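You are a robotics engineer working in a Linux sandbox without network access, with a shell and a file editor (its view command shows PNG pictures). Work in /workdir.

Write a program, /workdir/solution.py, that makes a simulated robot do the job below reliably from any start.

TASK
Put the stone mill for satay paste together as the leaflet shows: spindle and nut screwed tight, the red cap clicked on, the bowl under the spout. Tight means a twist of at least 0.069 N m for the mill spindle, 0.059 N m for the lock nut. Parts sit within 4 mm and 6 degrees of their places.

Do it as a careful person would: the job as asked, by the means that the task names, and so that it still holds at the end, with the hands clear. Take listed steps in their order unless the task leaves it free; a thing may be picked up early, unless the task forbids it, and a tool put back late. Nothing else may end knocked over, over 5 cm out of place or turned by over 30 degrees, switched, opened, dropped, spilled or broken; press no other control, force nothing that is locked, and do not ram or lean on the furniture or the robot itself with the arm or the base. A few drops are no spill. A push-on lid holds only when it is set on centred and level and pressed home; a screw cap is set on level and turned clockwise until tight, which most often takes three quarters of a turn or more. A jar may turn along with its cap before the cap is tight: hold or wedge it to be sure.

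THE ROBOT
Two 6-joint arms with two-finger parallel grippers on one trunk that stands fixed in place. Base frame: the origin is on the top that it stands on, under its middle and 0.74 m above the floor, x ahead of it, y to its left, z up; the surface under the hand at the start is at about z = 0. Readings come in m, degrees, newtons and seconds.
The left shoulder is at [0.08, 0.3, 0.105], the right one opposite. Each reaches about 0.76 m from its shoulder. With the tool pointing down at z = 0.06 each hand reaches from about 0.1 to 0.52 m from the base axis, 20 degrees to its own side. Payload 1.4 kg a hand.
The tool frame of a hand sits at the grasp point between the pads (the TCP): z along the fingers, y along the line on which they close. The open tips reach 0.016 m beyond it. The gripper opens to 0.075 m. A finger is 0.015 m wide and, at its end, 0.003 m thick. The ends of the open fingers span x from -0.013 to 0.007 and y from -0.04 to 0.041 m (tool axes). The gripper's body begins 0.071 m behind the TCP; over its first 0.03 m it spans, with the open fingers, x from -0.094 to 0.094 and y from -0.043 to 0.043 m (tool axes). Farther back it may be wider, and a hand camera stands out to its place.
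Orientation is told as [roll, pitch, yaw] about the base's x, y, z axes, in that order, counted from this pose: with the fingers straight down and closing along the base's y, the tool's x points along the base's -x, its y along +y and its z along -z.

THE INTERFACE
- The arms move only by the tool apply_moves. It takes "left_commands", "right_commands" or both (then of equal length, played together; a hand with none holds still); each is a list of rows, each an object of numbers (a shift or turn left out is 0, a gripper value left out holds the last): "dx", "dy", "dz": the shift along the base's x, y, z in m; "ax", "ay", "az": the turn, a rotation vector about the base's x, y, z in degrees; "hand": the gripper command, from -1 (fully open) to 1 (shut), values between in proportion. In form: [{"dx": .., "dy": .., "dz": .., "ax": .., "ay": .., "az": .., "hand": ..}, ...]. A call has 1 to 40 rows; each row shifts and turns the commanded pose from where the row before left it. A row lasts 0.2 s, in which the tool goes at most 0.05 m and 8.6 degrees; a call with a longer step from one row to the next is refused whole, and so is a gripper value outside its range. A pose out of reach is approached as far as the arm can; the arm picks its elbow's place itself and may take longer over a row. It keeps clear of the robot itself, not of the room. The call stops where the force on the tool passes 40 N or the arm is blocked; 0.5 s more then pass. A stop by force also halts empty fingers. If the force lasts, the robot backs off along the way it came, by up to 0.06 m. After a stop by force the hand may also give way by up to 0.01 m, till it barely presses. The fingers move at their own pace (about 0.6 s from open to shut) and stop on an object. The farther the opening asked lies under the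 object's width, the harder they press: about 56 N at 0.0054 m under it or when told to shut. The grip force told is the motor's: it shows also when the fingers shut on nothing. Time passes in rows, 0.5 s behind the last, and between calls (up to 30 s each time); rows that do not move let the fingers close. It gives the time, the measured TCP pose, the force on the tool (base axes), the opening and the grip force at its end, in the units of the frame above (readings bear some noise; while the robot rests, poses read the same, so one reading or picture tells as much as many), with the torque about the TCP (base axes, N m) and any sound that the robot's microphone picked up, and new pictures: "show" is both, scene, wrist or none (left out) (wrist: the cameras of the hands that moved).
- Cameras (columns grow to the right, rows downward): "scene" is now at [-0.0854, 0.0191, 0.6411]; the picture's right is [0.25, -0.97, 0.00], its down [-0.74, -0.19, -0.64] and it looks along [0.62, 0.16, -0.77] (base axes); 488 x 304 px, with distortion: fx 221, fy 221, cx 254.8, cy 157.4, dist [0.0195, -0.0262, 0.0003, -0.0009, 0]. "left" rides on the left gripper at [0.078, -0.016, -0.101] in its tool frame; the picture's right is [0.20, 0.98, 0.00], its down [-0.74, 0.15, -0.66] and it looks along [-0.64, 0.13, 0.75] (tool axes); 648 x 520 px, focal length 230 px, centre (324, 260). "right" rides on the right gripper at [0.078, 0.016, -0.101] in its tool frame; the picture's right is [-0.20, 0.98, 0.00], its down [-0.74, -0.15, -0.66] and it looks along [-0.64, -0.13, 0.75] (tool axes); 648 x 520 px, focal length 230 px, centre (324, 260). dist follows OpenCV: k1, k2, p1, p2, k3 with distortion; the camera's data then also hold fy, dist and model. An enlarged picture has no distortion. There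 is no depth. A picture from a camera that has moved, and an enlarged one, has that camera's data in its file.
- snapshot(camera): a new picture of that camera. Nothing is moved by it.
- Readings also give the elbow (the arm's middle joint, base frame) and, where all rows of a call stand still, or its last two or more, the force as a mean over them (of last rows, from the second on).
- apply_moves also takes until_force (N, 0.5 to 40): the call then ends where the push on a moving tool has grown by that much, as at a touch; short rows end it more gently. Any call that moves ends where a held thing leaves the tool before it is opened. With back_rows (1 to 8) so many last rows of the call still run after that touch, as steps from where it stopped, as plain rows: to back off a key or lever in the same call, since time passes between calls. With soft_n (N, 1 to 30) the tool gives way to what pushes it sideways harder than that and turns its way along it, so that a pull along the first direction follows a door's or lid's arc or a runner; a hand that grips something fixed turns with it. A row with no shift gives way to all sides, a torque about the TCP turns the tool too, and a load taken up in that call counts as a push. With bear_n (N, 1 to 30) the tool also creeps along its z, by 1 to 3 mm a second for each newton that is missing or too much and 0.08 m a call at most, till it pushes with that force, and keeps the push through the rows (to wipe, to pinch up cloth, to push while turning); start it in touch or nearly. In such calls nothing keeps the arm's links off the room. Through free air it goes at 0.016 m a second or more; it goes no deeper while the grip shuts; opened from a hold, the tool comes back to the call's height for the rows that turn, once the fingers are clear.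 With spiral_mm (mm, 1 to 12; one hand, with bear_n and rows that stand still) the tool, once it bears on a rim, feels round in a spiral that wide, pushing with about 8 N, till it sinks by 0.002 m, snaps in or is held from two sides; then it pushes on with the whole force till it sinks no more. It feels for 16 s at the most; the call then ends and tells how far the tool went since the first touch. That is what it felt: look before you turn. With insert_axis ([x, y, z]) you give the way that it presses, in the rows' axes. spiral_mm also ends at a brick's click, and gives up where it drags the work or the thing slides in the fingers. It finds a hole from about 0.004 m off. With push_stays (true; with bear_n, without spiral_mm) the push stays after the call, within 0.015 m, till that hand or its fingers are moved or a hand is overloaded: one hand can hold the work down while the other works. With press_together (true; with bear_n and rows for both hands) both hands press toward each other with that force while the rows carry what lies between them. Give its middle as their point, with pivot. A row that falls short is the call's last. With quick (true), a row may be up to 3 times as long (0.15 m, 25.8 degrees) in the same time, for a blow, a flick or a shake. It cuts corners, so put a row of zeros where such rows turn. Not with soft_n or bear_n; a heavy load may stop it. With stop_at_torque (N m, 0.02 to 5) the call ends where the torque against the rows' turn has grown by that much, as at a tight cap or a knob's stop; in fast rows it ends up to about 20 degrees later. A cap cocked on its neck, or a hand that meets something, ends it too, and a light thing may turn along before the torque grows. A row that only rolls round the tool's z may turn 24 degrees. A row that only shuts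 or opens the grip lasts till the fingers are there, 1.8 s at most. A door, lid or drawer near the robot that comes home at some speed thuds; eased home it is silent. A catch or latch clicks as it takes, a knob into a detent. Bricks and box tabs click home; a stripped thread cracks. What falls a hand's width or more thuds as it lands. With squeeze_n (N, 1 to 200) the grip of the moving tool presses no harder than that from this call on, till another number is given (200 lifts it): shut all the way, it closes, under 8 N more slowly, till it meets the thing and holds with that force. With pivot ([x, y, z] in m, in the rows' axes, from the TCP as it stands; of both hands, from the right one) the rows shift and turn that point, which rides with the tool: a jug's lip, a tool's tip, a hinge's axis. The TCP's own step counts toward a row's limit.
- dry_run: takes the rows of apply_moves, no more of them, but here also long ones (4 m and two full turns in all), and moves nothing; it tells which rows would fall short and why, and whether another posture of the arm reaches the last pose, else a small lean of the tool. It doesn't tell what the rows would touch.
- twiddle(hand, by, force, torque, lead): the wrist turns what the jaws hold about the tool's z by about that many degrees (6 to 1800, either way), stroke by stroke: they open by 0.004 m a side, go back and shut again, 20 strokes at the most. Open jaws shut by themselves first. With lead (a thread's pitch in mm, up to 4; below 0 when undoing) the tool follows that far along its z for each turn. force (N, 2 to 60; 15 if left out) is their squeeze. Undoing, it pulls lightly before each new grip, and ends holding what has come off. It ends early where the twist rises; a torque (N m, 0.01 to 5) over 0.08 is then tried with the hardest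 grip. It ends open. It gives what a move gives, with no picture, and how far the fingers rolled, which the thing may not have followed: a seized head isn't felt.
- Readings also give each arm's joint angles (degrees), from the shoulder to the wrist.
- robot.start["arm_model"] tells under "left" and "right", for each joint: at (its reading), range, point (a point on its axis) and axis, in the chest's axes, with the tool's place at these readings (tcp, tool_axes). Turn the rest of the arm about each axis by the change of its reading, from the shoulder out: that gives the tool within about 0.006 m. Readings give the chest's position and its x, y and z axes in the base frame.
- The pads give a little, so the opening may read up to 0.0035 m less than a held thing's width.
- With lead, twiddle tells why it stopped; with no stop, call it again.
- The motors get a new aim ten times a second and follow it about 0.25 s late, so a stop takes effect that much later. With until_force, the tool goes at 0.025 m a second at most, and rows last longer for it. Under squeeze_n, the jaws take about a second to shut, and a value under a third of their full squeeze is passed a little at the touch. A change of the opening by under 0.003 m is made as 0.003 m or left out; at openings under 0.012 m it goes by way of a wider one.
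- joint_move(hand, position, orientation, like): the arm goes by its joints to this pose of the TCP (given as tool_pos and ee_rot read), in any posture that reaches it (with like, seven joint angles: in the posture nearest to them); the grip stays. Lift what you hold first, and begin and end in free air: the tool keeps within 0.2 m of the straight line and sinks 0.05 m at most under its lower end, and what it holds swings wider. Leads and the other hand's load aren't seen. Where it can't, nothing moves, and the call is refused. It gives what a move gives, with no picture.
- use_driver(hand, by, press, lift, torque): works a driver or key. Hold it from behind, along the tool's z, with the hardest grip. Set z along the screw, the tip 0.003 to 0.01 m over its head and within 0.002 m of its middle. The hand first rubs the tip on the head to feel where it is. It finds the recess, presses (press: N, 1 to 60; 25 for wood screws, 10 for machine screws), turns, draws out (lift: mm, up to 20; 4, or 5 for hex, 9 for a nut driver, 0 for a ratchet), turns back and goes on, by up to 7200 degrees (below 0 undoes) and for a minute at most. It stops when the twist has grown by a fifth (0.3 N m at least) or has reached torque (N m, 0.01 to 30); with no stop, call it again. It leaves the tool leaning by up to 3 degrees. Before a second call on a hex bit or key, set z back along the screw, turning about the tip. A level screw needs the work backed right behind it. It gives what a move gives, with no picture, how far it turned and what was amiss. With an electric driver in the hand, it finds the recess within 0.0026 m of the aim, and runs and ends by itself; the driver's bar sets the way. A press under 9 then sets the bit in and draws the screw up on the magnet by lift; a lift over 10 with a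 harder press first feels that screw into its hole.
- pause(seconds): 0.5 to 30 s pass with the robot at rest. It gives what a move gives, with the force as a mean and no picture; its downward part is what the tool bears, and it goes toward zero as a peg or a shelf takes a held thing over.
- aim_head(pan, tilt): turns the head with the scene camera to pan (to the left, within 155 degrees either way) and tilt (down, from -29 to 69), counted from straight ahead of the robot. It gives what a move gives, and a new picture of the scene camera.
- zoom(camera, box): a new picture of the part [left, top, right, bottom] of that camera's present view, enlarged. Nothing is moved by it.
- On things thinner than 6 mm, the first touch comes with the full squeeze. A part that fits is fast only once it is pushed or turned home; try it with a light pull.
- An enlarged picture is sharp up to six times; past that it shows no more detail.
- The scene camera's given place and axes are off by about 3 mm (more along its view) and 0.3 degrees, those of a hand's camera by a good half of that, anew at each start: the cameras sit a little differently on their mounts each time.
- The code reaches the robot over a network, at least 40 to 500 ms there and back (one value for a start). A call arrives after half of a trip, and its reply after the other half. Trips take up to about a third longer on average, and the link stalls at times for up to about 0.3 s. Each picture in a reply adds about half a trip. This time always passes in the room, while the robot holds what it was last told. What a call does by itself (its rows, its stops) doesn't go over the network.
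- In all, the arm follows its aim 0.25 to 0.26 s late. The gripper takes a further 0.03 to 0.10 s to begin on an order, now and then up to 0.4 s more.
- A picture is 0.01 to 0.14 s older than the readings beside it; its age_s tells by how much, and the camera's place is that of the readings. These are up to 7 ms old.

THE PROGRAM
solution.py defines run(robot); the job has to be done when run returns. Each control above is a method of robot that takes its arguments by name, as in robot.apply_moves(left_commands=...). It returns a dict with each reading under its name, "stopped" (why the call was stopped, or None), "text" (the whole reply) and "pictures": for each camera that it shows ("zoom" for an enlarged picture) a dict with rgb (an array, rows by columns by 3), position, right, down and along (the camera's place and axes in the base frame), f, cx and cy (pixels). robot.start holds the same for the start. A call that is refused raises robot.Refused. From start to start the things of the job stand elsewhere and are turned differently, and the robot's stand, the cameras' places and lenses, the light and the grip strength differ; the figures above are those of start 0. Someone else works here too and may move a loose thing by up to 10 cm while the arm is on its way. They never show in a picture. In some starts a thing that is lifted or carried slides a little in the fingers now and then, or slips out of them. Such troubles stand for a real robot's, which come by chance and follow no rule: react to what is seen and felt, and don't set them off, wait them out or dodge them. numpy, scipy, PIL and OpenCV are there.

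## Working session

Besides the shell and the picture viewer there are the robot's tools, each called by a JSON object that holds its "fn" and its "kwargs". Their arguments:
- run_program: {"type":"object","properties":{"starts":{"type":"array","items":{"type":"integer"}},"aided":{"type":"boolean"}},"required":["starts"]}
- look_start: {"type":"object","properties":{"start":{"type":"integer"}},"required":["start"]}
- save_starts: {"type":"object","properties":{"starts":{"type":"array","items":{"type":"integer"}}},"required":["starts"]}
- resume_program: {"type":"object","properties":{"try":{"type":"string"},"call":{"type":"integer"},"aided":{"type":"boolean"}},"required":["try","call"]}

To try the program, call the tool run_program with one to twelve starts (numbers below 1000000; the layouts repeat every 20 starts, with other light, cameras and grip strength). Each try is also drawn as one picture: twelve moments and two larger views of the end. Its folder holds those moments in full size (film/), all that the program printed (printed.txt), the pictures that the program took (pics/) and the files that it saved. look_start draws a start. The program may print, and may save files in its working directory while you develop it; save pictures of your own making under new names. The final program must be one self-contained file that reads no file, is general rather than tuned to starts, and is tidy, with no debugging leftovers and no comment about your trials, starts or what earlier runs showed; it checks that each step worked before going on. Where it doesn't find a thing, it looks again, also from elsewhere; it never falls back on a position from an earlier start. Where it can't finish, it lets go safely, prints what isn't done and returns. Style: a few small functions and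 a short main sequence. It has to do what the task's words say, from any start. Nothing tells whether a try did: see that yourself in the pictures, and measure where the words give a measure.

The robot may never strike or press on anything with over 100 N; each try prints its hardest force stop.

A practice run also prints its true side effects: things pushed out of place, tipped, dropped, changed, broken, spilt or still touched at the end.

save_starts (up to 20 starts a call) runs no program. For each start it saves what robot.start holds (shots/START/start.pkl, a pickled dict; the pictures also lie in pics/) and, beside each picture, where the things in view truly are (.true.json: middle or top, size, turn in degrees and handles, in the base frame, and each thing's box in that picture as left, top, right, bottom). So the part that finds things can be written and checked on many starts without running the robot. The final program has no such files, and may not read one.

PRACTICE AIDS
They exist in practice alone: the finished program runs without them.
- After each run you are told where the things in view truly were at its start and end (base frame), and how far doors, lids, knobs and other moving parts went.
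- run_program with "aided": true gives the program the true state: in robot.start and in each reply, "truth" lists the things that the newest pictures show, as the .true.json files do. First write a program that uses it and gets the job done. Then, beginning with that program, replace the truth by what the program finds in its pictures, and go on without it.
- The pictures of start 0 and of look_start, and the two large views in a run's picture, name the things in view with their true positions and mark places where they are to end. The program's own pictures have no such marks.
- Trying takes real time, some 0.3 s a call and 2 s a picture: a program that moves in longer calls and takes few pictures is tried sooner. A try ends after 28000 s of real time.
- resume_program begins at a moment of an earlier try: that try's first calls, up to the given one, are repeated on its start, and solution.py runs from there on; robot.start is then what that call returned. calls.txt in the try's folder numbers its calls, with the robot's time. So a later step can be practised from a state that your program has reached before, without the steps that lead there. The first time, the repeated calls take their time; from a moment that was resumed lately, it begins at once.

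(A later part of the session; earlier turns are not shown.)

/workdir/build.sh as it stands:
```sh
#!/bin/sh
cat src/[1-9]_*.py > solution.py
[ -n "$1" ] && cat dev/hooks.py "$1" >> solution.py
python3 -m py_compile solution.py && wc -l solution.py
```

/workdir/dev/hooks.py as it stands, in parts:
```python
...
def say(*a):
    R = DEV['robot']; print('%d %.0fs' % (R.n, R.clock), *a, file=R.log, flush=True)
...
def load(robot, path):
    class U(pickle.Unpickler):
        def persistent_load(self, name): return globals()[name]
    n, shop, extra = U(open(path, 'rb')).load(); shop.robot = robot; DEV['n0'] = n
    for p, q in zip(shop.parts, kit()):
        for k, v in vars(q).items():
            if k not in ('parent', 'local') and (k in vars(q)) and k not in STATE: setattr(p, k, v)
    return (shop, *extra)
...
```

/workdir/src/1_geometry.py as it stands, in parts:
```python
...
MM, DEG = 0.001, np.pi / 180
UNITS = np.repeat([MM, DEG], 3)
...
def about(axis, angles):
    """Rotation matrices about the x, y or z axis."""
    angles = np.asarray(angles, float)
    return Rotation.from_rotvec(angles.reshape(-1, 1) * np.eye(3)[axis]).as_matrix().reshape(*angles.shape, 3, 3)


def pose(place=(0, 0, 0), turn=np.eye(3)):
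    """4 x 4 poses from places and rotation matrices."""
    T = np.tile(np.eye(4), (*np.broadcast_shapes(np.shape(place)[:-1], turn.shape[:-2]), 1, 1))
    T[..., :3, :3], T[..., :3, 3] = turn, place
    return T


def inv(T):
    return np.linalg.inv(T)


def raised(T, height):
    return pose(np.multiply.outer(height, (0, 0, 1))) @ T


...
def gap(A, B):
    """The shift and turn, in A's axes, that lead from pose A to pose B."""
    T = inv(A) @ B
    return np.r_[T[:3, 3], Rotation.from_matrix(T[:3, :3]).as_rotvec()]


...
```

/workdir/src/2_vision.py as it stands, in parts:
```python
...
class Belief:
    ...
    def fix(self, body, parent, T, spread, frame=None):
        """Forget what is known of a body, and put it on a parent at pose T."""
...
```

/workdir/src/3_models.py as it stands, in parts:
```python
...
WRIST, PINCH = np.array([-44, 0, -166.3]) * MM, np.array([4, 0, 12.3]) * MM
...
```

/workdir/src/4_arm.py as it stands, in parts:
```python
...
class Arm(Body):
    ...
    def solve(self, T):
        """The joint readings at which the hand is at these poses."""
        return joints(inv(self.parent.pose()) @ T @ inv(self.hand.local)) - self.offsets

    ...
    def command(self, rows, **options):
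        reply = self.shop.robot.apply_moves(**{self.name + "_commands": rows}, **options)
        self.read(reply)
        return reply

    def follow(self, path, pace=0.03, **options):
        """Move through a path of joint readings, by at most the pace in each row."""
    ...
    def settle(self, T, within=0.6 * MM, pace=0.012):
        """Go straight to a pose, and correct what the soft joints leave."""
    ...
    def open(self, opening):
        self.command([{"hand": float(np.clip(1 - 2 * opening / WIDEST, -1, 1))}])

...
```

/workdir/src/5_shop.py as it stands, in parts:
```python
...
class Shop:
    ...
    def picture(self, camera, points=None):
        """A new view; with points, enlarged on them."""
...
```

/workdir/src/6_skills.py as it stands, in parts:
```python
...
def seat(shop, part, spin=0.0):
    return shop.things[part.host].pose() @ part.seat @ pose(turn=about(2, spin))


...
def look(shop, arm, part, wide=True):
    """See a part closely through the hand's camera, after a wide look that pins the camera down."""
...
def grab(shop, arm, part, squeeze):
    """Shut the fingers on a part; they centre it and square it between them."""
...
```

View /tmp/a.png

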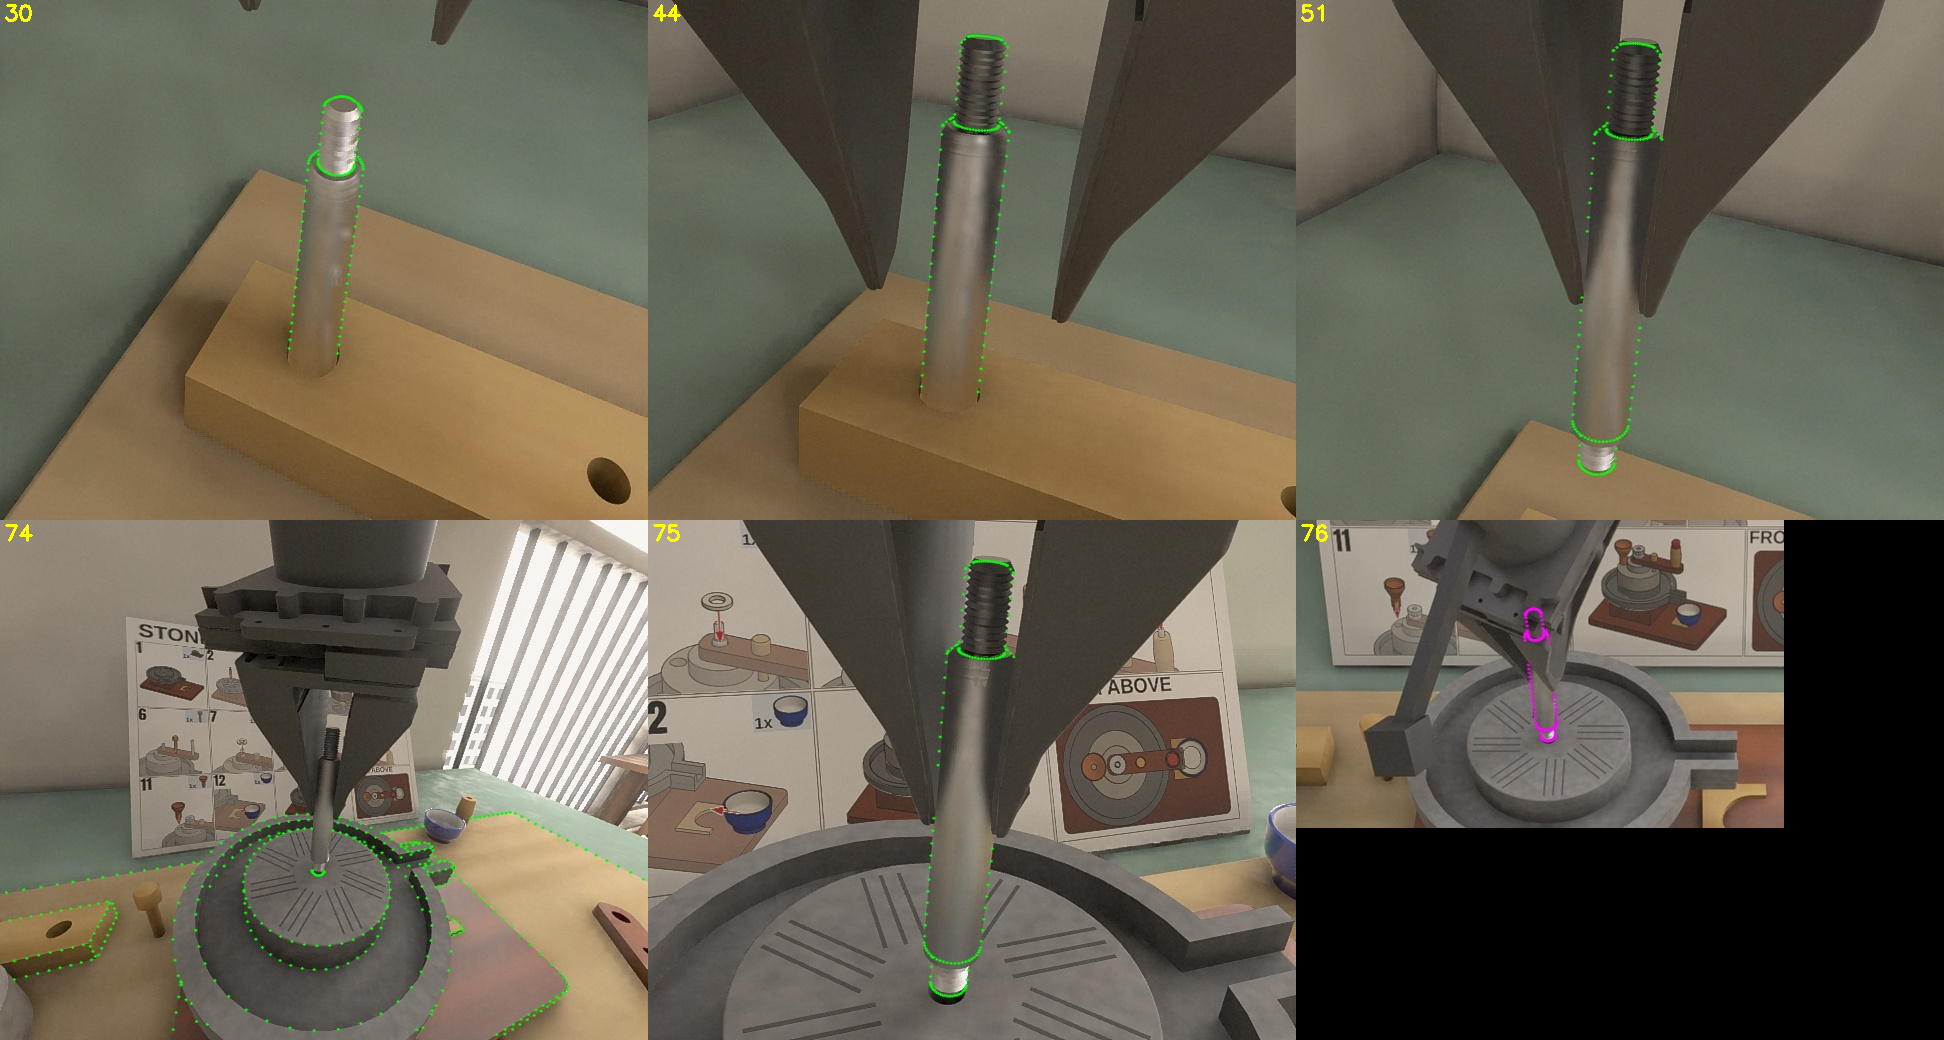

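```bash
cd /workdir && cat > dev/t2.py <<'E'
def where(shop, part):
    g = gap(seat(shop, part), part.pose()) / UNITS; say('WHERE', part.name, g[:3], (inv(seat(shop, part)) @ part.pose())[:2, 2] / DEG)
def arc(shop, arm, part, spins):
    S = seat(shop, part); z = (inv(S) @ part.pose())[2, 3]
    return arm.solve(raised(seat(shop, part, spins), z) @ inv(part.local))
def spin_of(shop, part):
    T = inv(seat(shop, part)) @ part.pose(); return np.arctan2(T[1, 0], T[0, 0])
def trial(robot):
    shop, arm, spin = load(robot, '/workdir/runs/009_start12/state_over.pkl'); part = arm.held
    arm.command([{}]); where(shop, part)
    arm.command([{}] * 5, bear_n=6, spiral_mm=3, insert_axis=[0, 0, -1]); where(shop, part)
    look(shop, arm, part); where(shop, part)
    s = spin_of(shop, part)
    arm.follow(arc(shop, arm, part, s - np.arange(1, 9) * 7.5 * DEG), bear_n=5, insert_axis=[0, 0, -1]); where(shop, part)
    look(shop, arm, part); where(shop, part)
    for k in range(6):
        arm.open(part.width + .008)
        shop.belief.fix(part, shop.mill, raised(seat(shop, part, spin_of(shop, part)), (inv(seat(shop, part)) @ part.pose())[2, 3]), (.5, .5, 1, 2, 2, 0)); arm.held = None
        G = inv(part.pose()) @ arm.hand.pose(); G[:3, 3] = part.hold - G[:3, :3] @ PINCH
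        look(shop, arm, part); where(shop, part)
        a = 100 if k == 0 else 120
        if k == 0: a = 120
        arm.follow(arm.solve(part.pose() @ pose(turn=about(2, np.linspace(0, a, 17)[1:] * DEG)) @ G))
        look(shop, arm, part); where(shop, part)
        arm.settle(part.pose() @ pose(turn=about(2, a * DEG)) @ G, 1 * MM)
        grab(shop, arm, part, 12)
        s = spin_of(shop, part)
        arm.follow(arc(shop, arm, part, s - np.arange(1, 17) * 7.5 * DEG)); where(shop, part)
    arm.open(part.width + .02); look(shop, arm, part); where(shop, part)
    shop.picture(shop.head)
E
./build.sh dev/t2.py
```

```text
822 solution.py
```

{"fn": "resume_program", "kwargs": {"try": "009_start12", "call": 76, "aided": true}}

```text
start 12: the program ran to its end; ended at 186 s after 67 calls; force stops 0; side effects: none; picture: runs/010_start12/film.png
truly, at the start (base frame, m): brass bearing ring middle [0.274, 0.235, 0.019], turned -90.0 degrees; upper millstone middle [0.407, 0.292, 0.034], turned 86.0 degrees; crank arm middle [0.317, -0.204, 0.044], turned 137.0 degrees; drive peg middle [0.463, 0.191, 0.036], turned -110.0 degrees; white washer middle [0.274, 0.17, 0.018], turned -90.0 degrees; crank grip middle [0.538, -0.23, 0.033], turned -24.0 degrees; feed hopper middle [0.431, 0.478, 0.03], turned -41.0 degrees; small blue bowl middle [0.516, -0.161, 0.025], turned 113.0 degrees; lock nut middle [0.145, 0.149, 0.007], turned 54.0 degrees; grip cap middle [0.217, 0.034, 0.016], turned -125.0 degrees; stone mill base middle [0.414, 0.03, 0.054], turned -90.0 degrees; stone mill board middle [0.374, 0.035, 0.014], turned -90.0 degrees; stone mill leaflet middle [0.669, 0.035, 0.133], turned -90.0 degrees
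truly, at the end (base frame, m): brass bearing ring middle [0.274, 0.235, 0.019], turned -90.0 degrees; upper millstone middle [0.407, 0.292, 0.034], turned 86.0 degrees; crank arm middle [0.317, -0.204, 0.044], turned 137.0 degrees; drive peg middle [0.463, 0.191, 0.036], turned -110.0 degrees; white washer middle [0.274, 0.17, 0.018], turned -90.0 degrees; crank grip middle [0.538, -0.23, 0.033], turned -24.0 degrees; small blue bowl middle [0.516, -0.161, 0.025], turned 112.0 degrees; mill spindle middle [0.414, 0.075, 0.14], turned 175.0 degrees; lock nut middle [0.145, 0.149, 0.007], turned 54.0 degrees; grip cap middle [0.217, 0.034, 0.016], turned -125.0 degrees; stone mill base middle [0.414, 0.03, 0.054], turned -90.0 degrees; stone mill board middle [0.374, 0.035, 0.014], turned -90.0 degrees; stone mill leaflet middle [0.669, 0.035, 0.133], turned -90.0 degrees
```

```bash
cd /workdir && grep -v "f230" runs/010_start12/log.txt | cut -c1-420 | sed 's/  mv//'; cat runs/010_start12/printed.txt
```

```text
1 92s  l 1 [0. 0. 0.]  p [415.8  83.9 153.4] F [-2.1, 0.7, -1.8] Mz -0.04 o 10.9 37.5 
1 92s WHERE spindle [ 0.21 -0.39 14.02] [-0.05  0.1 ]
2 110s  l 5 [0. 0. 0.] {'bear_n': 6, 'spiral_mm': 3, 'insert_axis': [0, 0, -1]} p [416.   83.7 145.9] F [-4.1, 1.0, 9.5] Mz -0.05 o 10.9 37.0 the left tool went since the first touch: [0.0004, -0.0001, -0.0004]
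2 110s WHERE spindle [2.45 3.11 7.46] [-1.97 -2.95]
4 110s see left f694 spindle 0.36 [ 0. -0.  0.  0.  0.  0.] MISS
4 110s WHERE spindle [1.95 2.73 8.4 ] [-2.09 -3.01]
5 113s  l 9 [ 0.73 -1.25  2.85] {'bear_n': 5, 'insert_axis': [0, 0, -1]} p [415.9  82.4 148.2] F [-3.6, 2.9, 9.3] Mz 0.07 o 11.2 37.8 
5 113s WHERE spindle [0.4  1.01 8.35] [-0.23 -1.75]
7 113s see left f694 spindle 0.36 [ 0. -0. -0. -0. -0. -0.] MISS
7 113s WHERE spindle [-0.02  1.48  8.23] [-0.17 -1.81]
8 114s  l 1 [0. 0. 0.]  p [415.7  82.8 120.6] F [-1.8, 0.3, -0.3] Mz 0.05 o 20.1 0.0 
10 114s see left f700 spindle 0.33 [ 0.  0.  0.  0. -0. -0.] MISS
10 114s WHERE spindle [ -0.    -0.01 -20.05] [0. 0.]
11 118s  l 16 [0.15 1.13 0.27]  p [419.4  83.  118.9] F [-4.3, 4.3, -3.6] Mz -0.09 o 20.1 0.0 
13 118s see left f680 spindle 0.30 [ 0. -0.  0. -0.  0.  0.] MISS
13 118s WHERE spindle [ -0.    -0.01 -20.05] [0. 0.]
14 120s  l 1 [-4.14 -1.85  2.22]  p [416.7  80.1 118. ] F [3.5, -1.1, 1.4] Mz -0.06 o 20.1 0.1 
15 120s  l 1 [-1.44  1.05  3.12]  p [415.1  81.8 121.1] F [5.8, -4.2, 1.9] Mz -0.06 o 20.1 0.1 
16 122s  l 1 [0. 0. 0.] {'squeeze_n': 12} p [415.1  81.7 121. ] F [-0.5, 0.9, -0.7] Mz 0.02 o 11.2 17.6 
17 126s  l 16 [-0.35  1.07  0.32]  p [416.1  83.9 120.7] F [-3.3, 1.8, -0.5] Mz 0.05 o 11.2 17.2 
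17 126s WHERE spindle [ -1.49   1.89 -20.57] [ 0.35 -0.5 ]
18 127s  l 1 [0. 0. 0.]  p [415.5  84.1 122. ] F [-1.4, 0.3, -0.7] Mz 0.05 o 20.1 0.0 
20 127s see left f700 spindle 0.33 [ 0. -0.  0. -0. -0.  0.] MISS
20 127s WHERE spindle [  0.    -0.01 -19.34] [-0.  0.]
21 131s  l 16 [-0.71 -2.36  0.31]  p [413.1  80.9 124.7] F [-5.6, 6.5, -4.1] Mz -0.08 o 20.1 0.0 
23 131s see left f700 spindle 0.29 [ 0.  0.  0.  0. -0.  0.] MISS
23 131s WHERE spindle [  0.    -0.01 -19.34] [-0.  0.]
24 132s  l 1 [ 2.51  0.37 -2.6 ]  p [414.9  81.3 122.3] F [-2.5, 0.8, -1.8] Mz -0.01 o 20.1 0.0 
25 134s  l 1 [0. 0. 0.] {'squeeze_n': 12} p [414.   81.3 121.7] F [-1.9, 0.9, 0.1] Mz 0.0 o 11.2 19.7 
26 137s  l 16 [1.51 2.91 0.07]  p [416.5  85.8 121.4] F [-0.8, -0.8, -0.4] Mz 0.09 o 11.2 19.8 
26 137s WHERE spindle [ -2.08   1.28 -19.69] [ 0.46 -0.25]
27 138s  l 1 [0. 0. 0.]  p [417.5  85.  121.6] F [-1.9, 1.1, -1.2] Mz 0.02 o 20.1 0.0 
29 138s see left f700 spindle 0.32 [0. 0. 0. 0. 0. 0.] MISS
29 138s WHERE spindle [  0.    -0.01 -19.51] [-0. -0.]
30 143s  l 16 [-2.67 -3.15  0.27]  p [413.7  81.1 122.6] F [-4.5, 3.2, -3.2] Mz -0.08 o 20.1 0.1 
32 143s see left f700 spindle 0.35 [ 0. -0.  0. -0. -0. -0.] MISS
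32 143s WHERE spindle [  0.    -0.01 -19.51] [-0.  0.]
33 144s  l 1 [ 1.84 -0.07 -0.62]  p [415.4  81.5 122.5] F [-3.1, 1.5, -1.0] Mz 0.02 o 20.1 0.1 
34 145s  l 1 [0. 0. 0.] {'squeeze_n': 12} p [415.6  82.  122.1] F [-0.3, 0.8, 0.3] Mz 0.01 o 11.5 10.3 
35 149s  l 16 [0.14 0.61 0.09]  p [416.6  83.  121.2] F [-4.8, 1.5, 0.5] Mz 0.05 o 11.5 10.2 
35 149s WHERE spindle [ -0.82   1.23 -20.44] [ 0.43 -0.35]
36 150s  l 1 [0. 0. 0.]  p [417.   82.7 121.5] F [-3.1, 1.4, -2.0] Mz 0.02 o 20.5 0.1 
38 150s see left f700 spindle 0.33 [-0.  0.  0.  0.  0.  0.] MISS
38 150s WHERE spindle [  0.    -0.01 -20.17] [-0.  0.]
39 154s  l 16 [-1.59 -1.19 -0.14]  p [414.8  82.  122.3] F [-3.7, 4.8, -2.6] Mz -0.08 o 20.5 0.0 
41 154s see left f700 spindle 0.40 [ 0.  0.  0. -0. -0. -0.] MISS
41 154s WHERE spindle [  0.    -0.01 -20.17] [-0.  0.]
42 156s  l 1 [ 0.7  -0.94 -1.15]  p [415.9  81.4 121.2] F [-6.4, 4.4, -2.7] Mz 0.02 o 20.5 0.1 
43 157s  l 1 [0. 0. 0.] {'squeeze_n': 12} p [414.9  81.2 120.2] F [-2.3, 1.4, 0.4] Mz -0.01 o 11.2 17.5 
44 161s  l 16 [ 1.03  2.39 -0.04]  p [416.8  84.4 119.3] F [-4.5, 1.7, 0.3] Mz 0.06 o 11.2 16.8 
44 161s WHERE spindle [ -1.44   0.91 -21.07] [ 0.64 -0.01]
45 162s  l 1 [0. 0. 0.]  p [416.4  83.9 119.4] F [-1.7, 1.3, -1.2] Mz 0.02 o 20.1 0.1 
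47 162s see left f700 spindle 0.33 [ 0.  0.  0. -0.  0. -0.] MISS
47 162s WHERE spindle [  0.    -0.01 -20.97] [-0.  0.]
48 166s  l 16 [-0.93 -2.47  1.1 ]  p [416.2  80.4 121. ] F [-0.2, 0.9, -1.0] Mz -0.06 o 20.1 0.1 
50 166s see left f700 spindle 0.37 [-0.  0.  0.  0.  0. -0.] MISS
50 166s WHERE spindle [  0.    -0.01 -20.97] [-0.  0.]
51 167s  l 1 [-0.45  0.81 -0.2 ]  p [415.7  81.8 120.8] F [0.3, -0.8, 0.7] Mz 0.01 o 20.1 0.1 
52 168s  l 1 [0. 0. 0.] {'squeeze_n': 12} p [414.9  81.8 121.8] F [5.0, -3.5, 4.4] Mz 0.0 o 11.2 18.6 
53 172s  l 16 [1.08 1.46 0.07]  p [416.7  84.4 120.9] F [-3.5, 0.8, -0.4] Mz 0.07 o 11.2 19.3 
53 172s WHERE spindle [ -1.96   0.95 -21.96] [ 0.79 -0.2 ]
54 173s  l 1 [0. 0. 0.]  p [416.6  83.9 121. ] F [-1.2, 0.3, -1.8] Mz 0.02 o 20.1 0.1 
56 173s see left f700 spindle 0.33 [-0.  0. -0.  0.  0. -0.] MISS
56 173s WHERE spindle [  0.    -0.01 -21.82] [-0.  0.]
57 178s  l 16 [-0.8  -2.37 -1.11]  p [415.1  80.1 120.1] F [-5.4, 5.0, -3.5] Mz -0.07 o 20.1 0.0 
59 178s see left f700 spindle 0.30 [-0.  0.  0.  0. -0. -0.] MISS
59 178s WHERE spindle [  0.    -0.01 -21.82] [-0. -0.]
60 179s  l 1 [ 0.44  0.95 -0.34]  p [416.3  81.  120.5] F [0.8, 0.6, 0.7] Mz 0.01 o 20.1 0.2 
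61 180s  l 1 [-0.76  0.05 -0.74]  p [415.4  81.1 120.3] F [-0.8, 0.4, -0.7] Mz -0.02 o 20.1 0.0 
62 181s  l 1 [0. 0. 0.] {'squeeze_n': 12} p [415.1  81.5 119.9] F [0.6, -0.1, 0.8] Mz -0.01 o 11.2 17.6 
63 185s  l 16 [ 1.    1.71 -0.14]  p [416.5  84.7 118.7] F [-1.7, 0.4, 0.6] Mz 0.08 o 11.2 18.3 
63 185s WHERE spindle [ -1.69   0.81 -22.79] [ 0.17 -0.36]
64 186s  l 1 [0. 0. 0.]  p [415.9  83.2 119.3] F [-1.4, 0.6, -0.2] Mz 0.01 o 32.2 0.0 
66 186s see left f700 spindle 0.33 [ 0.  0.  0. -0. -0. -0.] MISS
66 186s WHERE spindle [ -0.32  -0.26 -22.32] [-0.   -0.12]
```

```bash
cd /workdir && ls && wc -l src/*.py dev/*.py && cat build.sh && cat src/1_geometry.py src/2_vision.py
```

```text
__pycache__
build.sh
dev
lay.py
mont.py
ov.py
pics
runs
shots
solution.py
src
start0
  149 src/1_geometry.py
  180 src/2_vision.py
  107 src/3_models.py
  101 src/4_arm.py
   68 src/5_shop.py
  109 src/6_skills.py
   18 dev/a1.py
   41 dev/a10.py
   16 dev/a11.py
   11 dev/a2.py
   21 dev/a3.py
   18 dev/a4.py
   27 dev/a5.py
   19 dev/a6.py
   56 dev/a7.py
    9 dev/a8.py
   26 dev/a9.py
    7 dev/b1.py
   15 dev/b2.py
   10 dev/b3.py
   16 dev/b4.py
   21 dev/b5.py
    8 dev/b6.py
   21 dev/b7.py
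   12 dev/b8.py
   21 dev/b9.py
   25 dev/c1.py
   22 dev/c2.py
   59 dev/d2.py
   89 dev/dbg.py
   37 dev/exp1.py
  262 dev/geo.py
   78 dev/hooks.py
   19 dev/kin.py
   44 dev/kin2.py
    3 dev/mill0.py
   12 dev/t1.py
   30 dev/t2.py
 1787 total
#!/bin/sh
cat src/[1-9]_*.py > solution.py
[ -n "$1" ] && cat dev/hooks.py "$1" >> solution.py
python3 -m py_compile solution.py && wc -l solution.py
"""Puts the stone mill together as its leaflet shows.

Things are found by laying the edges of their models on the pictures. A Kalman filter keeps their
poses together with the errors of the arms and cameras, so that each look also calibrates the arm.
Lengths are in metres and angles in radians, but models and spreads are in millimetres and degrees.
"""
from collections import namedtuple
from itertools import accumulate

import cv2
import numpy as np
from scipy.spatial.transform import Rotation

MM, DEG = 0.001, np.pi / 180
UNITS = np.repeat([MM, DEG], 3)


class Trouble(Exception):
    """A step did not go as planned."""


# ---------------------------------------------------------------- poses

def unit(v):
    return v / (np.linalg.norm(v, axis=-1, keepdims=True) + 1e-12)


def about(axis, angles):
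    """Rotation matrices about the x, y or z axis."""
    angles = np.asarray(angles, float)
    return Rotation.from_rotvec(angles.reshape(-1, 1) * np.eye(3)[axis]).as_matrix().reshape(*angles.shape, 3, 3)


def pose(place=(0, 0, 0), turn=np.eye(3)):
    """4 x 4 poses from places and rotation matrices."""
    T = np.tile(np.eye(4), (*np.broadcast_shapes(np.shape(place)[:-1], turn.shape[:-2]), 1, 1))
    T[..., :3, :3], T[..., :3, 3] = turn, place
    return T


def inv(T):
    return np.linalg.inv(T)


def raised(T, height):
    return pose(np.multiply.outer(height, (0, 0, 1))) @ T


def put(T, points):
    """Points, as rows, carried by one pose or by each of several."""
    turned = np.asarray(points) @ np.swapaxes(T[..., :3, :3], -1, -2)
    return turned + (T[..., :3, 3] if np.ndim(points) == 1 else T[..., None, :3, 3])


def gap(A, B):
    """The shift and turn, in A's axes, that lead from pose A to pose B."""
    T = inv(A) @ B
    return np.r_[T[:3, 3], Rotation.from_matrix(T[:3, :3]).as_rotvec()]


def moved(T, step):
    return T @ pose(step[:3], Rotation.from_rotvec(step[3:]).as_matrix())


def adjoint(T):
    """The matrix that carries a small shift and turn from T's frame to the frame that T is given in."""
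    R = T[:3, :3]
    return np.block([[R, np.cross(T[:3, 3], R.T).T], [0 * R, R]])


# ---------------------------------------------------------------- shapes

Shape = namedtuple("Shape", "points tangents left right triangles blocks")


def loft(rings, step, blocks=()):
    """The surface through a stack of closed outlines: points on its edges, with the faces on both sides."""
    a, d = rings[:-1] * MM, rings[1:] * MM
    b, c = np.roll(a, -1, 1), np.roll(d, -1, 1)
    faces = unit(np.cross(d - b, c - a))
    edges = np.concatenate([np.stack(e, -2).reshape(-1, 4, 3) for e in
                            ((a[1:], b[1:], faces[:-1], faces[1:]), (a, d, np.roll(faces, 1, 1), faces))])
    edges = edges[(edges[:, 2] * edges[:, 3]).sum(1) < 0.99999]
    count = np.ceil(np.linalg.norm(edges[:, 1] - edges[:, 0], axis=1) / (step * MM)).astype(int)
    share = np.concatenate([(np.arange(n) + 0.5) / n for n in count])[:, None]
    start, end, left, right = np.repeat(edges, count, 0).transpose(1, 0, 2)
    coarse = rings[:, ::max(1, rings.shape[1] // 24)] * MM
    a, d = coarse[:-1], coarse[1:]
    b, c = np.roll(a, -1, 1), np.roll(d, -1, 1)
    triangles = np.concatenate([np.stack(t, -2).reshape(-1, 3, 3) for t in ((a, c, b), (a, d, c))])
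    return Shape(start + share * (end - start), unit(end - start), left, right, triangles, np.reshape(blocks, (-1, 7)) * MM)


def lathe(profile, x=0.0, step=2.0, sides=48):
    """A turned solid from (radius, height) pairs, listed from the top outward and down."""
    angle = np.arange(sides) * 2 * np.pi / sides
    rings = np.array([np.c_[x + r * np.cos(angle), r * np.sin(angle), z + 0 * angle] for r, z in profile])
    walls = [(max(r, s), low, high) for (r, high), (s, low) in zip(profile, profile[1:]) if high > low + 1.3]
    return loft(rings, step, [(x - r, -r, low, x + r, r, high, r) for r, low, high in walls])


def slab(x0, x1, y0, y1, z0, z1, corner=0.0, step=4.0):
    """A box with rounded upright edges."""
    arc = np.linspace(0, np.pi / 2, 6 if corner else 1) + np.c_[0:4] * np.pi / 2
    centres = np.array([(x1, y1), (x0, y1), (x0, y0), (x1, y0)]) + corner * np.array([(-1, -1), (1, -1), (1, 1), (-1, 1)])
    outline = (centres[:, None] + corner * np.stack([np.cos(arc), np.sin(arc)], -1)).reshape(-1, 2)
    middle = 0 * outline + outline.mean(0)
    rings = np.array([np.c_[o, np.full(len(o), z)] for o, z in ((middle, z1), (outline, z1), (outline, z0), (middle, z0))])
    return loft(rings, step, (x0, y0, z0, x1, y1, z1, corner))


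def hole(radius, z, x=0.0):
    return lathe([(radius, z - 0.4), (radius, z), (radius + 0.4, z)], x, sides=24)


def join(*shapes):
    return Shape(*map(np.concatenate, zip(*shapes)))


def hidden(points, eye, triangles):
    """Which points lie behind one of the triangles, seen from the eye."""
    corners = triangles - eye
    corners = corners[np.linalg.det(corners) < -1e-13]
    rays = points - eye
    rays = rays - 1.2 * MM * unit(rays)
    u, v, w = inv(corners).astype("f4").transpose(2, 0, 1) @ rays.T.astype("f4")
    return ((u > 0) & (v > 0) & (w > 0) & (u + v + w > 1)).any(0)


def contour(shape, eye, screens=()):
    """Indices of the edge points that show from the eye: outlines and sharp creases."""
    rays = eye - shape.points
    left, right = (rays * shape.left).sum(1) > 0, (rays * shape.right).sum(1) > 0
    sharp = (shape.left * shape.right).sum(1) < 0.6
    index = np.flatnonzero((left != right) | (left & sharp))
    return index[~hidden(shape.points[index], eye, np.concatenate([shape.triangles, *screens]))]


def distances(points, blocks):
    """How far each point lies outside each block (below 0: inside), with the blocks as the first axis."""
    result = []
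    for block in blocks:
        x, y, z = np.moveaxis(np.abs(points - (block[:3] + block[3:6]) / 2) - (block[3:6] - block[:3]) / 2, -1, 0)
        x, y = x + block[6], y + block[6]
        side = np.hypot(x.clip(0), y.clip(0)) + np.maximum(x, y).clip(None, 0) - block[6]
        result.append(np.hypot(side.clip(0), z.clip(0)) + np.maximum(side, z).clip(None, 0))
    return np.array(result)


# ---------------------------------------------------------------- edges in pictures

class View:
    """A picture without distortion, with its camera and its colour gradients."""

    def __init__(self, picture, camera):
        self.rgb, self.camera, self.f = picture["rgb"], camera, picture["f"]
        self.centre = np.array([picture["cx"], picture["cy"]]) - 0.5
        self.size = np.array(self.rgb.shape[1::-1])
        self.logs = cv2.GaussianBlur(np.log(self.rgb.astype("f4") + 15), (0, 0), 1.1)
        self.slopes = [cv2.Sobel(self.logs, -1, *d, scale=1 / 8) for d in ((1, 0), (0, 1))]
        self.noise = max(0.006, 2.5 * float(np.median(np.linalg.norm(self.slopes[0], axis=2))))

    def pixels(self, T, points):
        local = put(inv(self.camera.pose()) @ T, points)
        return local[..., :2] / np.maximum(local[..., 2:], 1e-3) * self.f + self.centre

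    def shows(self, pixels, margin=3):
        return ((pixels > margin) & (pixels < self.size - margin)).all(-1)

    def eye(self, T):
        return put(inv(T), self.camera.pose()[:3, 3])

    def outline(self, shape, T, screens=()):
        """Indices of the edge points that the picture shows of a shape at pose T."""
        index = contour(shape, self.eye(T), [put(inv(T), s) for s in screens])
        return index[self.shows(self.pixels(T, shape.points[index]))]

    def trace(self, shape, T, index):
        """Pixels and normals of these edge points, and how a shift and turn of the shape moves them."""
        points = shape.points[index]
        pixels = self.pixels(T, points)
        normals = unit(self.pixels(T, points + 1e-4 * shape.tangents[index]) - pixels)[:, ::-1] * (1, -1)
        pull = np.stack([((self.pixels(T, points + 1e-5 * e) - pixels) * normals).sum(1) for e in np.eye(3)], 1) * 1e5
        return pixels, normals, np.c_[pull, np.cross(points, pull)]

    def edges_near(self, pixels, normals, reach):
        """For each pixel, the offset of the likeliest edge along its normal, and how clear that edge is."""
        offsets = np.arange(-int(reach) - 1, int(reach) + 2)
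        line = (pixels[:, None] + offsets[:, None] * normals[:, None]).astype("f4")
        gx, gy = (cv2.remap(s, line, None, cv2.INTER_LINEAR) for s in self.slopes)
        nx, ny = normals.T[..., None, None]
        steep = (np.linalg.norm(gx * nx + gy * ny, axis=-1) - 0.7 * np.linalg.norm(gx * ny - gy * nx, axis=-1)).clip(0)
        before, here, after = steep[:, :-2], steep[:, 1:-1], steep[:, 2:]
        clear = (here >= before) * (here > after) * here ** 2 / (here ** 2 + self.noise ** 2)
        best = np.argmax(clear * here ** 0.3 * np.exp(-(offsets[1:-1] / reach) ** 2), 1)
        before, here, after, clear = (a[np.arange(len(best)), best] for a in (before, here, after, clear))
        return offsets[best + 1] + np.clip((after - before) / (4 * here - 2 * before - 2 * after + 1e-9), -0.5, 0.5), clear

    def edge_maps(self, slack):
        """For eight directions, how clearly an edge of that direction lies within slack pixels."""
        gx, gy = self.slopes
        xx, xy, yy = (gx * gx).sum(2), (gx * gy).sum(2), (gy * gy).sum(2)
        maps = []
        for c, s in about(2, np.arange(8) * np.pi / 8)[:, :2, 0].astype("f4"):
            along = np.abs(c * c * xx + 2 * c * s * xy + s * s * yy)
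            steep = (np.sqrt(along) - 1.5 * np.sqrt(np.abs(xx + yy - along))).clip(0) ** 2
            clear = cv2.dilate(steep / (steep + self.noise ** 2), np.ones((2 * slack + 1,) * 2))
            maps.append(cv2.blur(clear, (slack + 1 | 1,) * 2))
        return np.array(maps)


Fit = namedtuple("Fit", "pose score information count")


def fit(view, shape, T, prior, doubt, screens=(), reaches=(8, 6, 4, 3, 2)):
    """Move a shape from pose T till its edges lie on the picture's, held to the prior pose by its covariance."""
    stiffness = inv(doubt)
    for turn, reach in enumerate(reaches):
        if turn % 2 == 0:
            index = view.outline(shape, T, screens)
        if len(index) < 8:
            return Fit(prior, 0.0, 0 * doubt, 0)
        pixels, normals, slope = view.trace(shape, T, index)
        offset, clear = view.edges_near(pixels, normals, reach)
        step = np.zeros(6)
        for width in (1.0, 0.5, 0.3, 0.3):
            weight = clear / (1 + ((offset - slope @ step) / max(width * reach, 0.7)) ** 2) ** 2
            weighted = slope.T * weight * min(1, 60 / len(index)) / max(1, reach / 3) ** 2
            step = np.linalg.solve(weighted @ slope + stiffness, weighted @ offset + stiffness @ gap(T, prior))
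        T = moved(T, step)
    return Fit(T, np.mean(clear * np.exp(-((offset - slope @ step) / 1.5) ** 2)), weighted @ slope, len(index))


def directions(normals):
    return np.round(np.arctan2(normals[..., 1], normals[..., 0]) * 8 / np.pi).astype(int) % 8


def slides(view, shape, T, index, reach, count=4):
    """The poses, slid across the view by up to reach pixels, at which the shape meets most edges."""
    pixels, normals, _ = view.trace(shape, T, index[::1 + len(index) // 200])
    maps = np.pad(view.edge_maps(2 + reach // 25), ((0, 0), (reach, reach), (reach, reach)), constant_values=0.1)
    votes = sum(maps[d, v:v + 2 * reach + 1, u:u + 2 * reach + 1] for d, (u, v) in zip(directions(normals), pixels.round().astype(int)))
    peaks = np.argwhere(votes == cv2.dilate(votes, np.ones((9, 9))))
    peaks = peaks[np.argsort(-votes[tuple(peaks.T)])[:count], ::-1] - reach
    camera = view.camera.pose()
    depth = put(inv(camera) @ T, shape.points[index])[:, 2].mean()
    return list(pose(peaks @ camera[:3, :2].T * depth / view.f) @ T)


def camera_pose(picture):
    axes = np.column_stack([picture[k] for k in ("right", "down", "along")])
    return pose(picture["position"], Rotation.from_matrix(axes).as_matrix())


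# ---------------------------------------------------------------- what is known, and how well

class Body:
    """Something with a pose on its parent, and perhaps a shape."""

    def __init__(self, name="", shape=None):
        self.name, self.shape, self.parent, self.local = name, shape, None, np.eye(4)

    def pose(self):
        return self.parent.pose() @ self.local if self.parent else self.local

    def screws(self):
        """How its six unknowns move it, in the room's frame."""
        return adjoint(self.pose())

    def nudge(self, step):
        self.local = moved(self.local, step)


class Belief:
    """A Kalman filter over a tree of bodies, with six unknowns for each."""

    def __init__(self):
        self.cells, self.doubt = {}, np.zeros((0, 0))

    def fix(self, body, parent, T, spread, frame=None):
        """Forget what is known of a body, and put it on a parent at pose T."""
        if body not in self.cells:
            self.cells[body] = slice(len(self.doubt), len(self.doubt) + 6)
            self.doubt = np.pad(self.doubt, (0, 6))
        body.parent, body.local = parent, inv(parent.pose()) @ T if parent else T
        self.doubt[self.cells[body]] = self.doubt[:, self.cells[body]] = 0
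        self.loosen(body, spread, frame)
        return body

    def loosen(self, body, spread, frame=None):
        """Allow that a body has moved by the spread, along and about the axes of the frame or its own."""
        root = (np.eye(6) if frame is None else adjoint(inv(body.pose()) @ frame)) * spread * UNITS
        self.doubt[self.cells[body], self.cells[body]] += root @ root.T

    def between(self, body, other):
        """How the unknowns move a body against another, in its own frame."""
        slope, into = np.zeros((6, len(self.doubt))), adjoint(inv(body.pose()))
        for link, sign in ((body, 1), (other, -1)):
            while link:
                slope[:, self.cells[link]] += sign * into @ link.screws()
                link = link.parent
        return slope

    def measure(self, view, body, screens=(), least=0.45):
        """Look for a body where it is thought to be. Learn from it if it is there; return how well it fits."""
        T, slope = body.pose(), self.between(body, view.camera)
        index = view.outline(body.shape, T, screens)
        if len(index) < 12:
            return 0.0
        depth = np.r_[view.eye(T), 0, 0, 0] * 0.1 * MM / np.ptp(body.shape.points[index], axis=0).max()
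        doubt = slope @ self.doubt @ slope.T + np.diag((0.1 * UNITS) ** 2) + np.outer(depth, depth)
        pull = view.trace(body.shape, T, index)[2]
        reach = int(3.5 * np.sqrt(np.percentile(((pull @ doubt) * pull).sum(1), 80)))
        starts = [T] + (slides(view, body.shape, T, index, min(reach, 150)) if reach > 7 else [])
        reaches = np.geomspace(np.clip(reach / 2, 5, 14), 2, 7)
        fits = [fit(view, body.shape, start, T, doubt, screens, reaches) for start in starts]
        surprises = [gap(T, f.pose) @ np.linalg.solve(doubt, gap(T, f.pose)) for f in fits]
        best, surprise = max(zip(fits, surprises), key=lambda pair: pair[0].score - 0.004 * pair[1])
        score = best.score - 0.004 * max(0, surprise - 20)
        if score >= least:
            gain = self.doubt @ slope.T @ inv(doubt)
            self.doubt -= gain @ (doubt - inv(inv(doubt) + best.information)) @ gain.T
            self.doubt = (self.doubt + self.doubt.T) / 2
            steps = gain @ gap(T, best.pose)
            for other, cells in self.cells.items():
                other.nudge(steps[cells])
        return score
```

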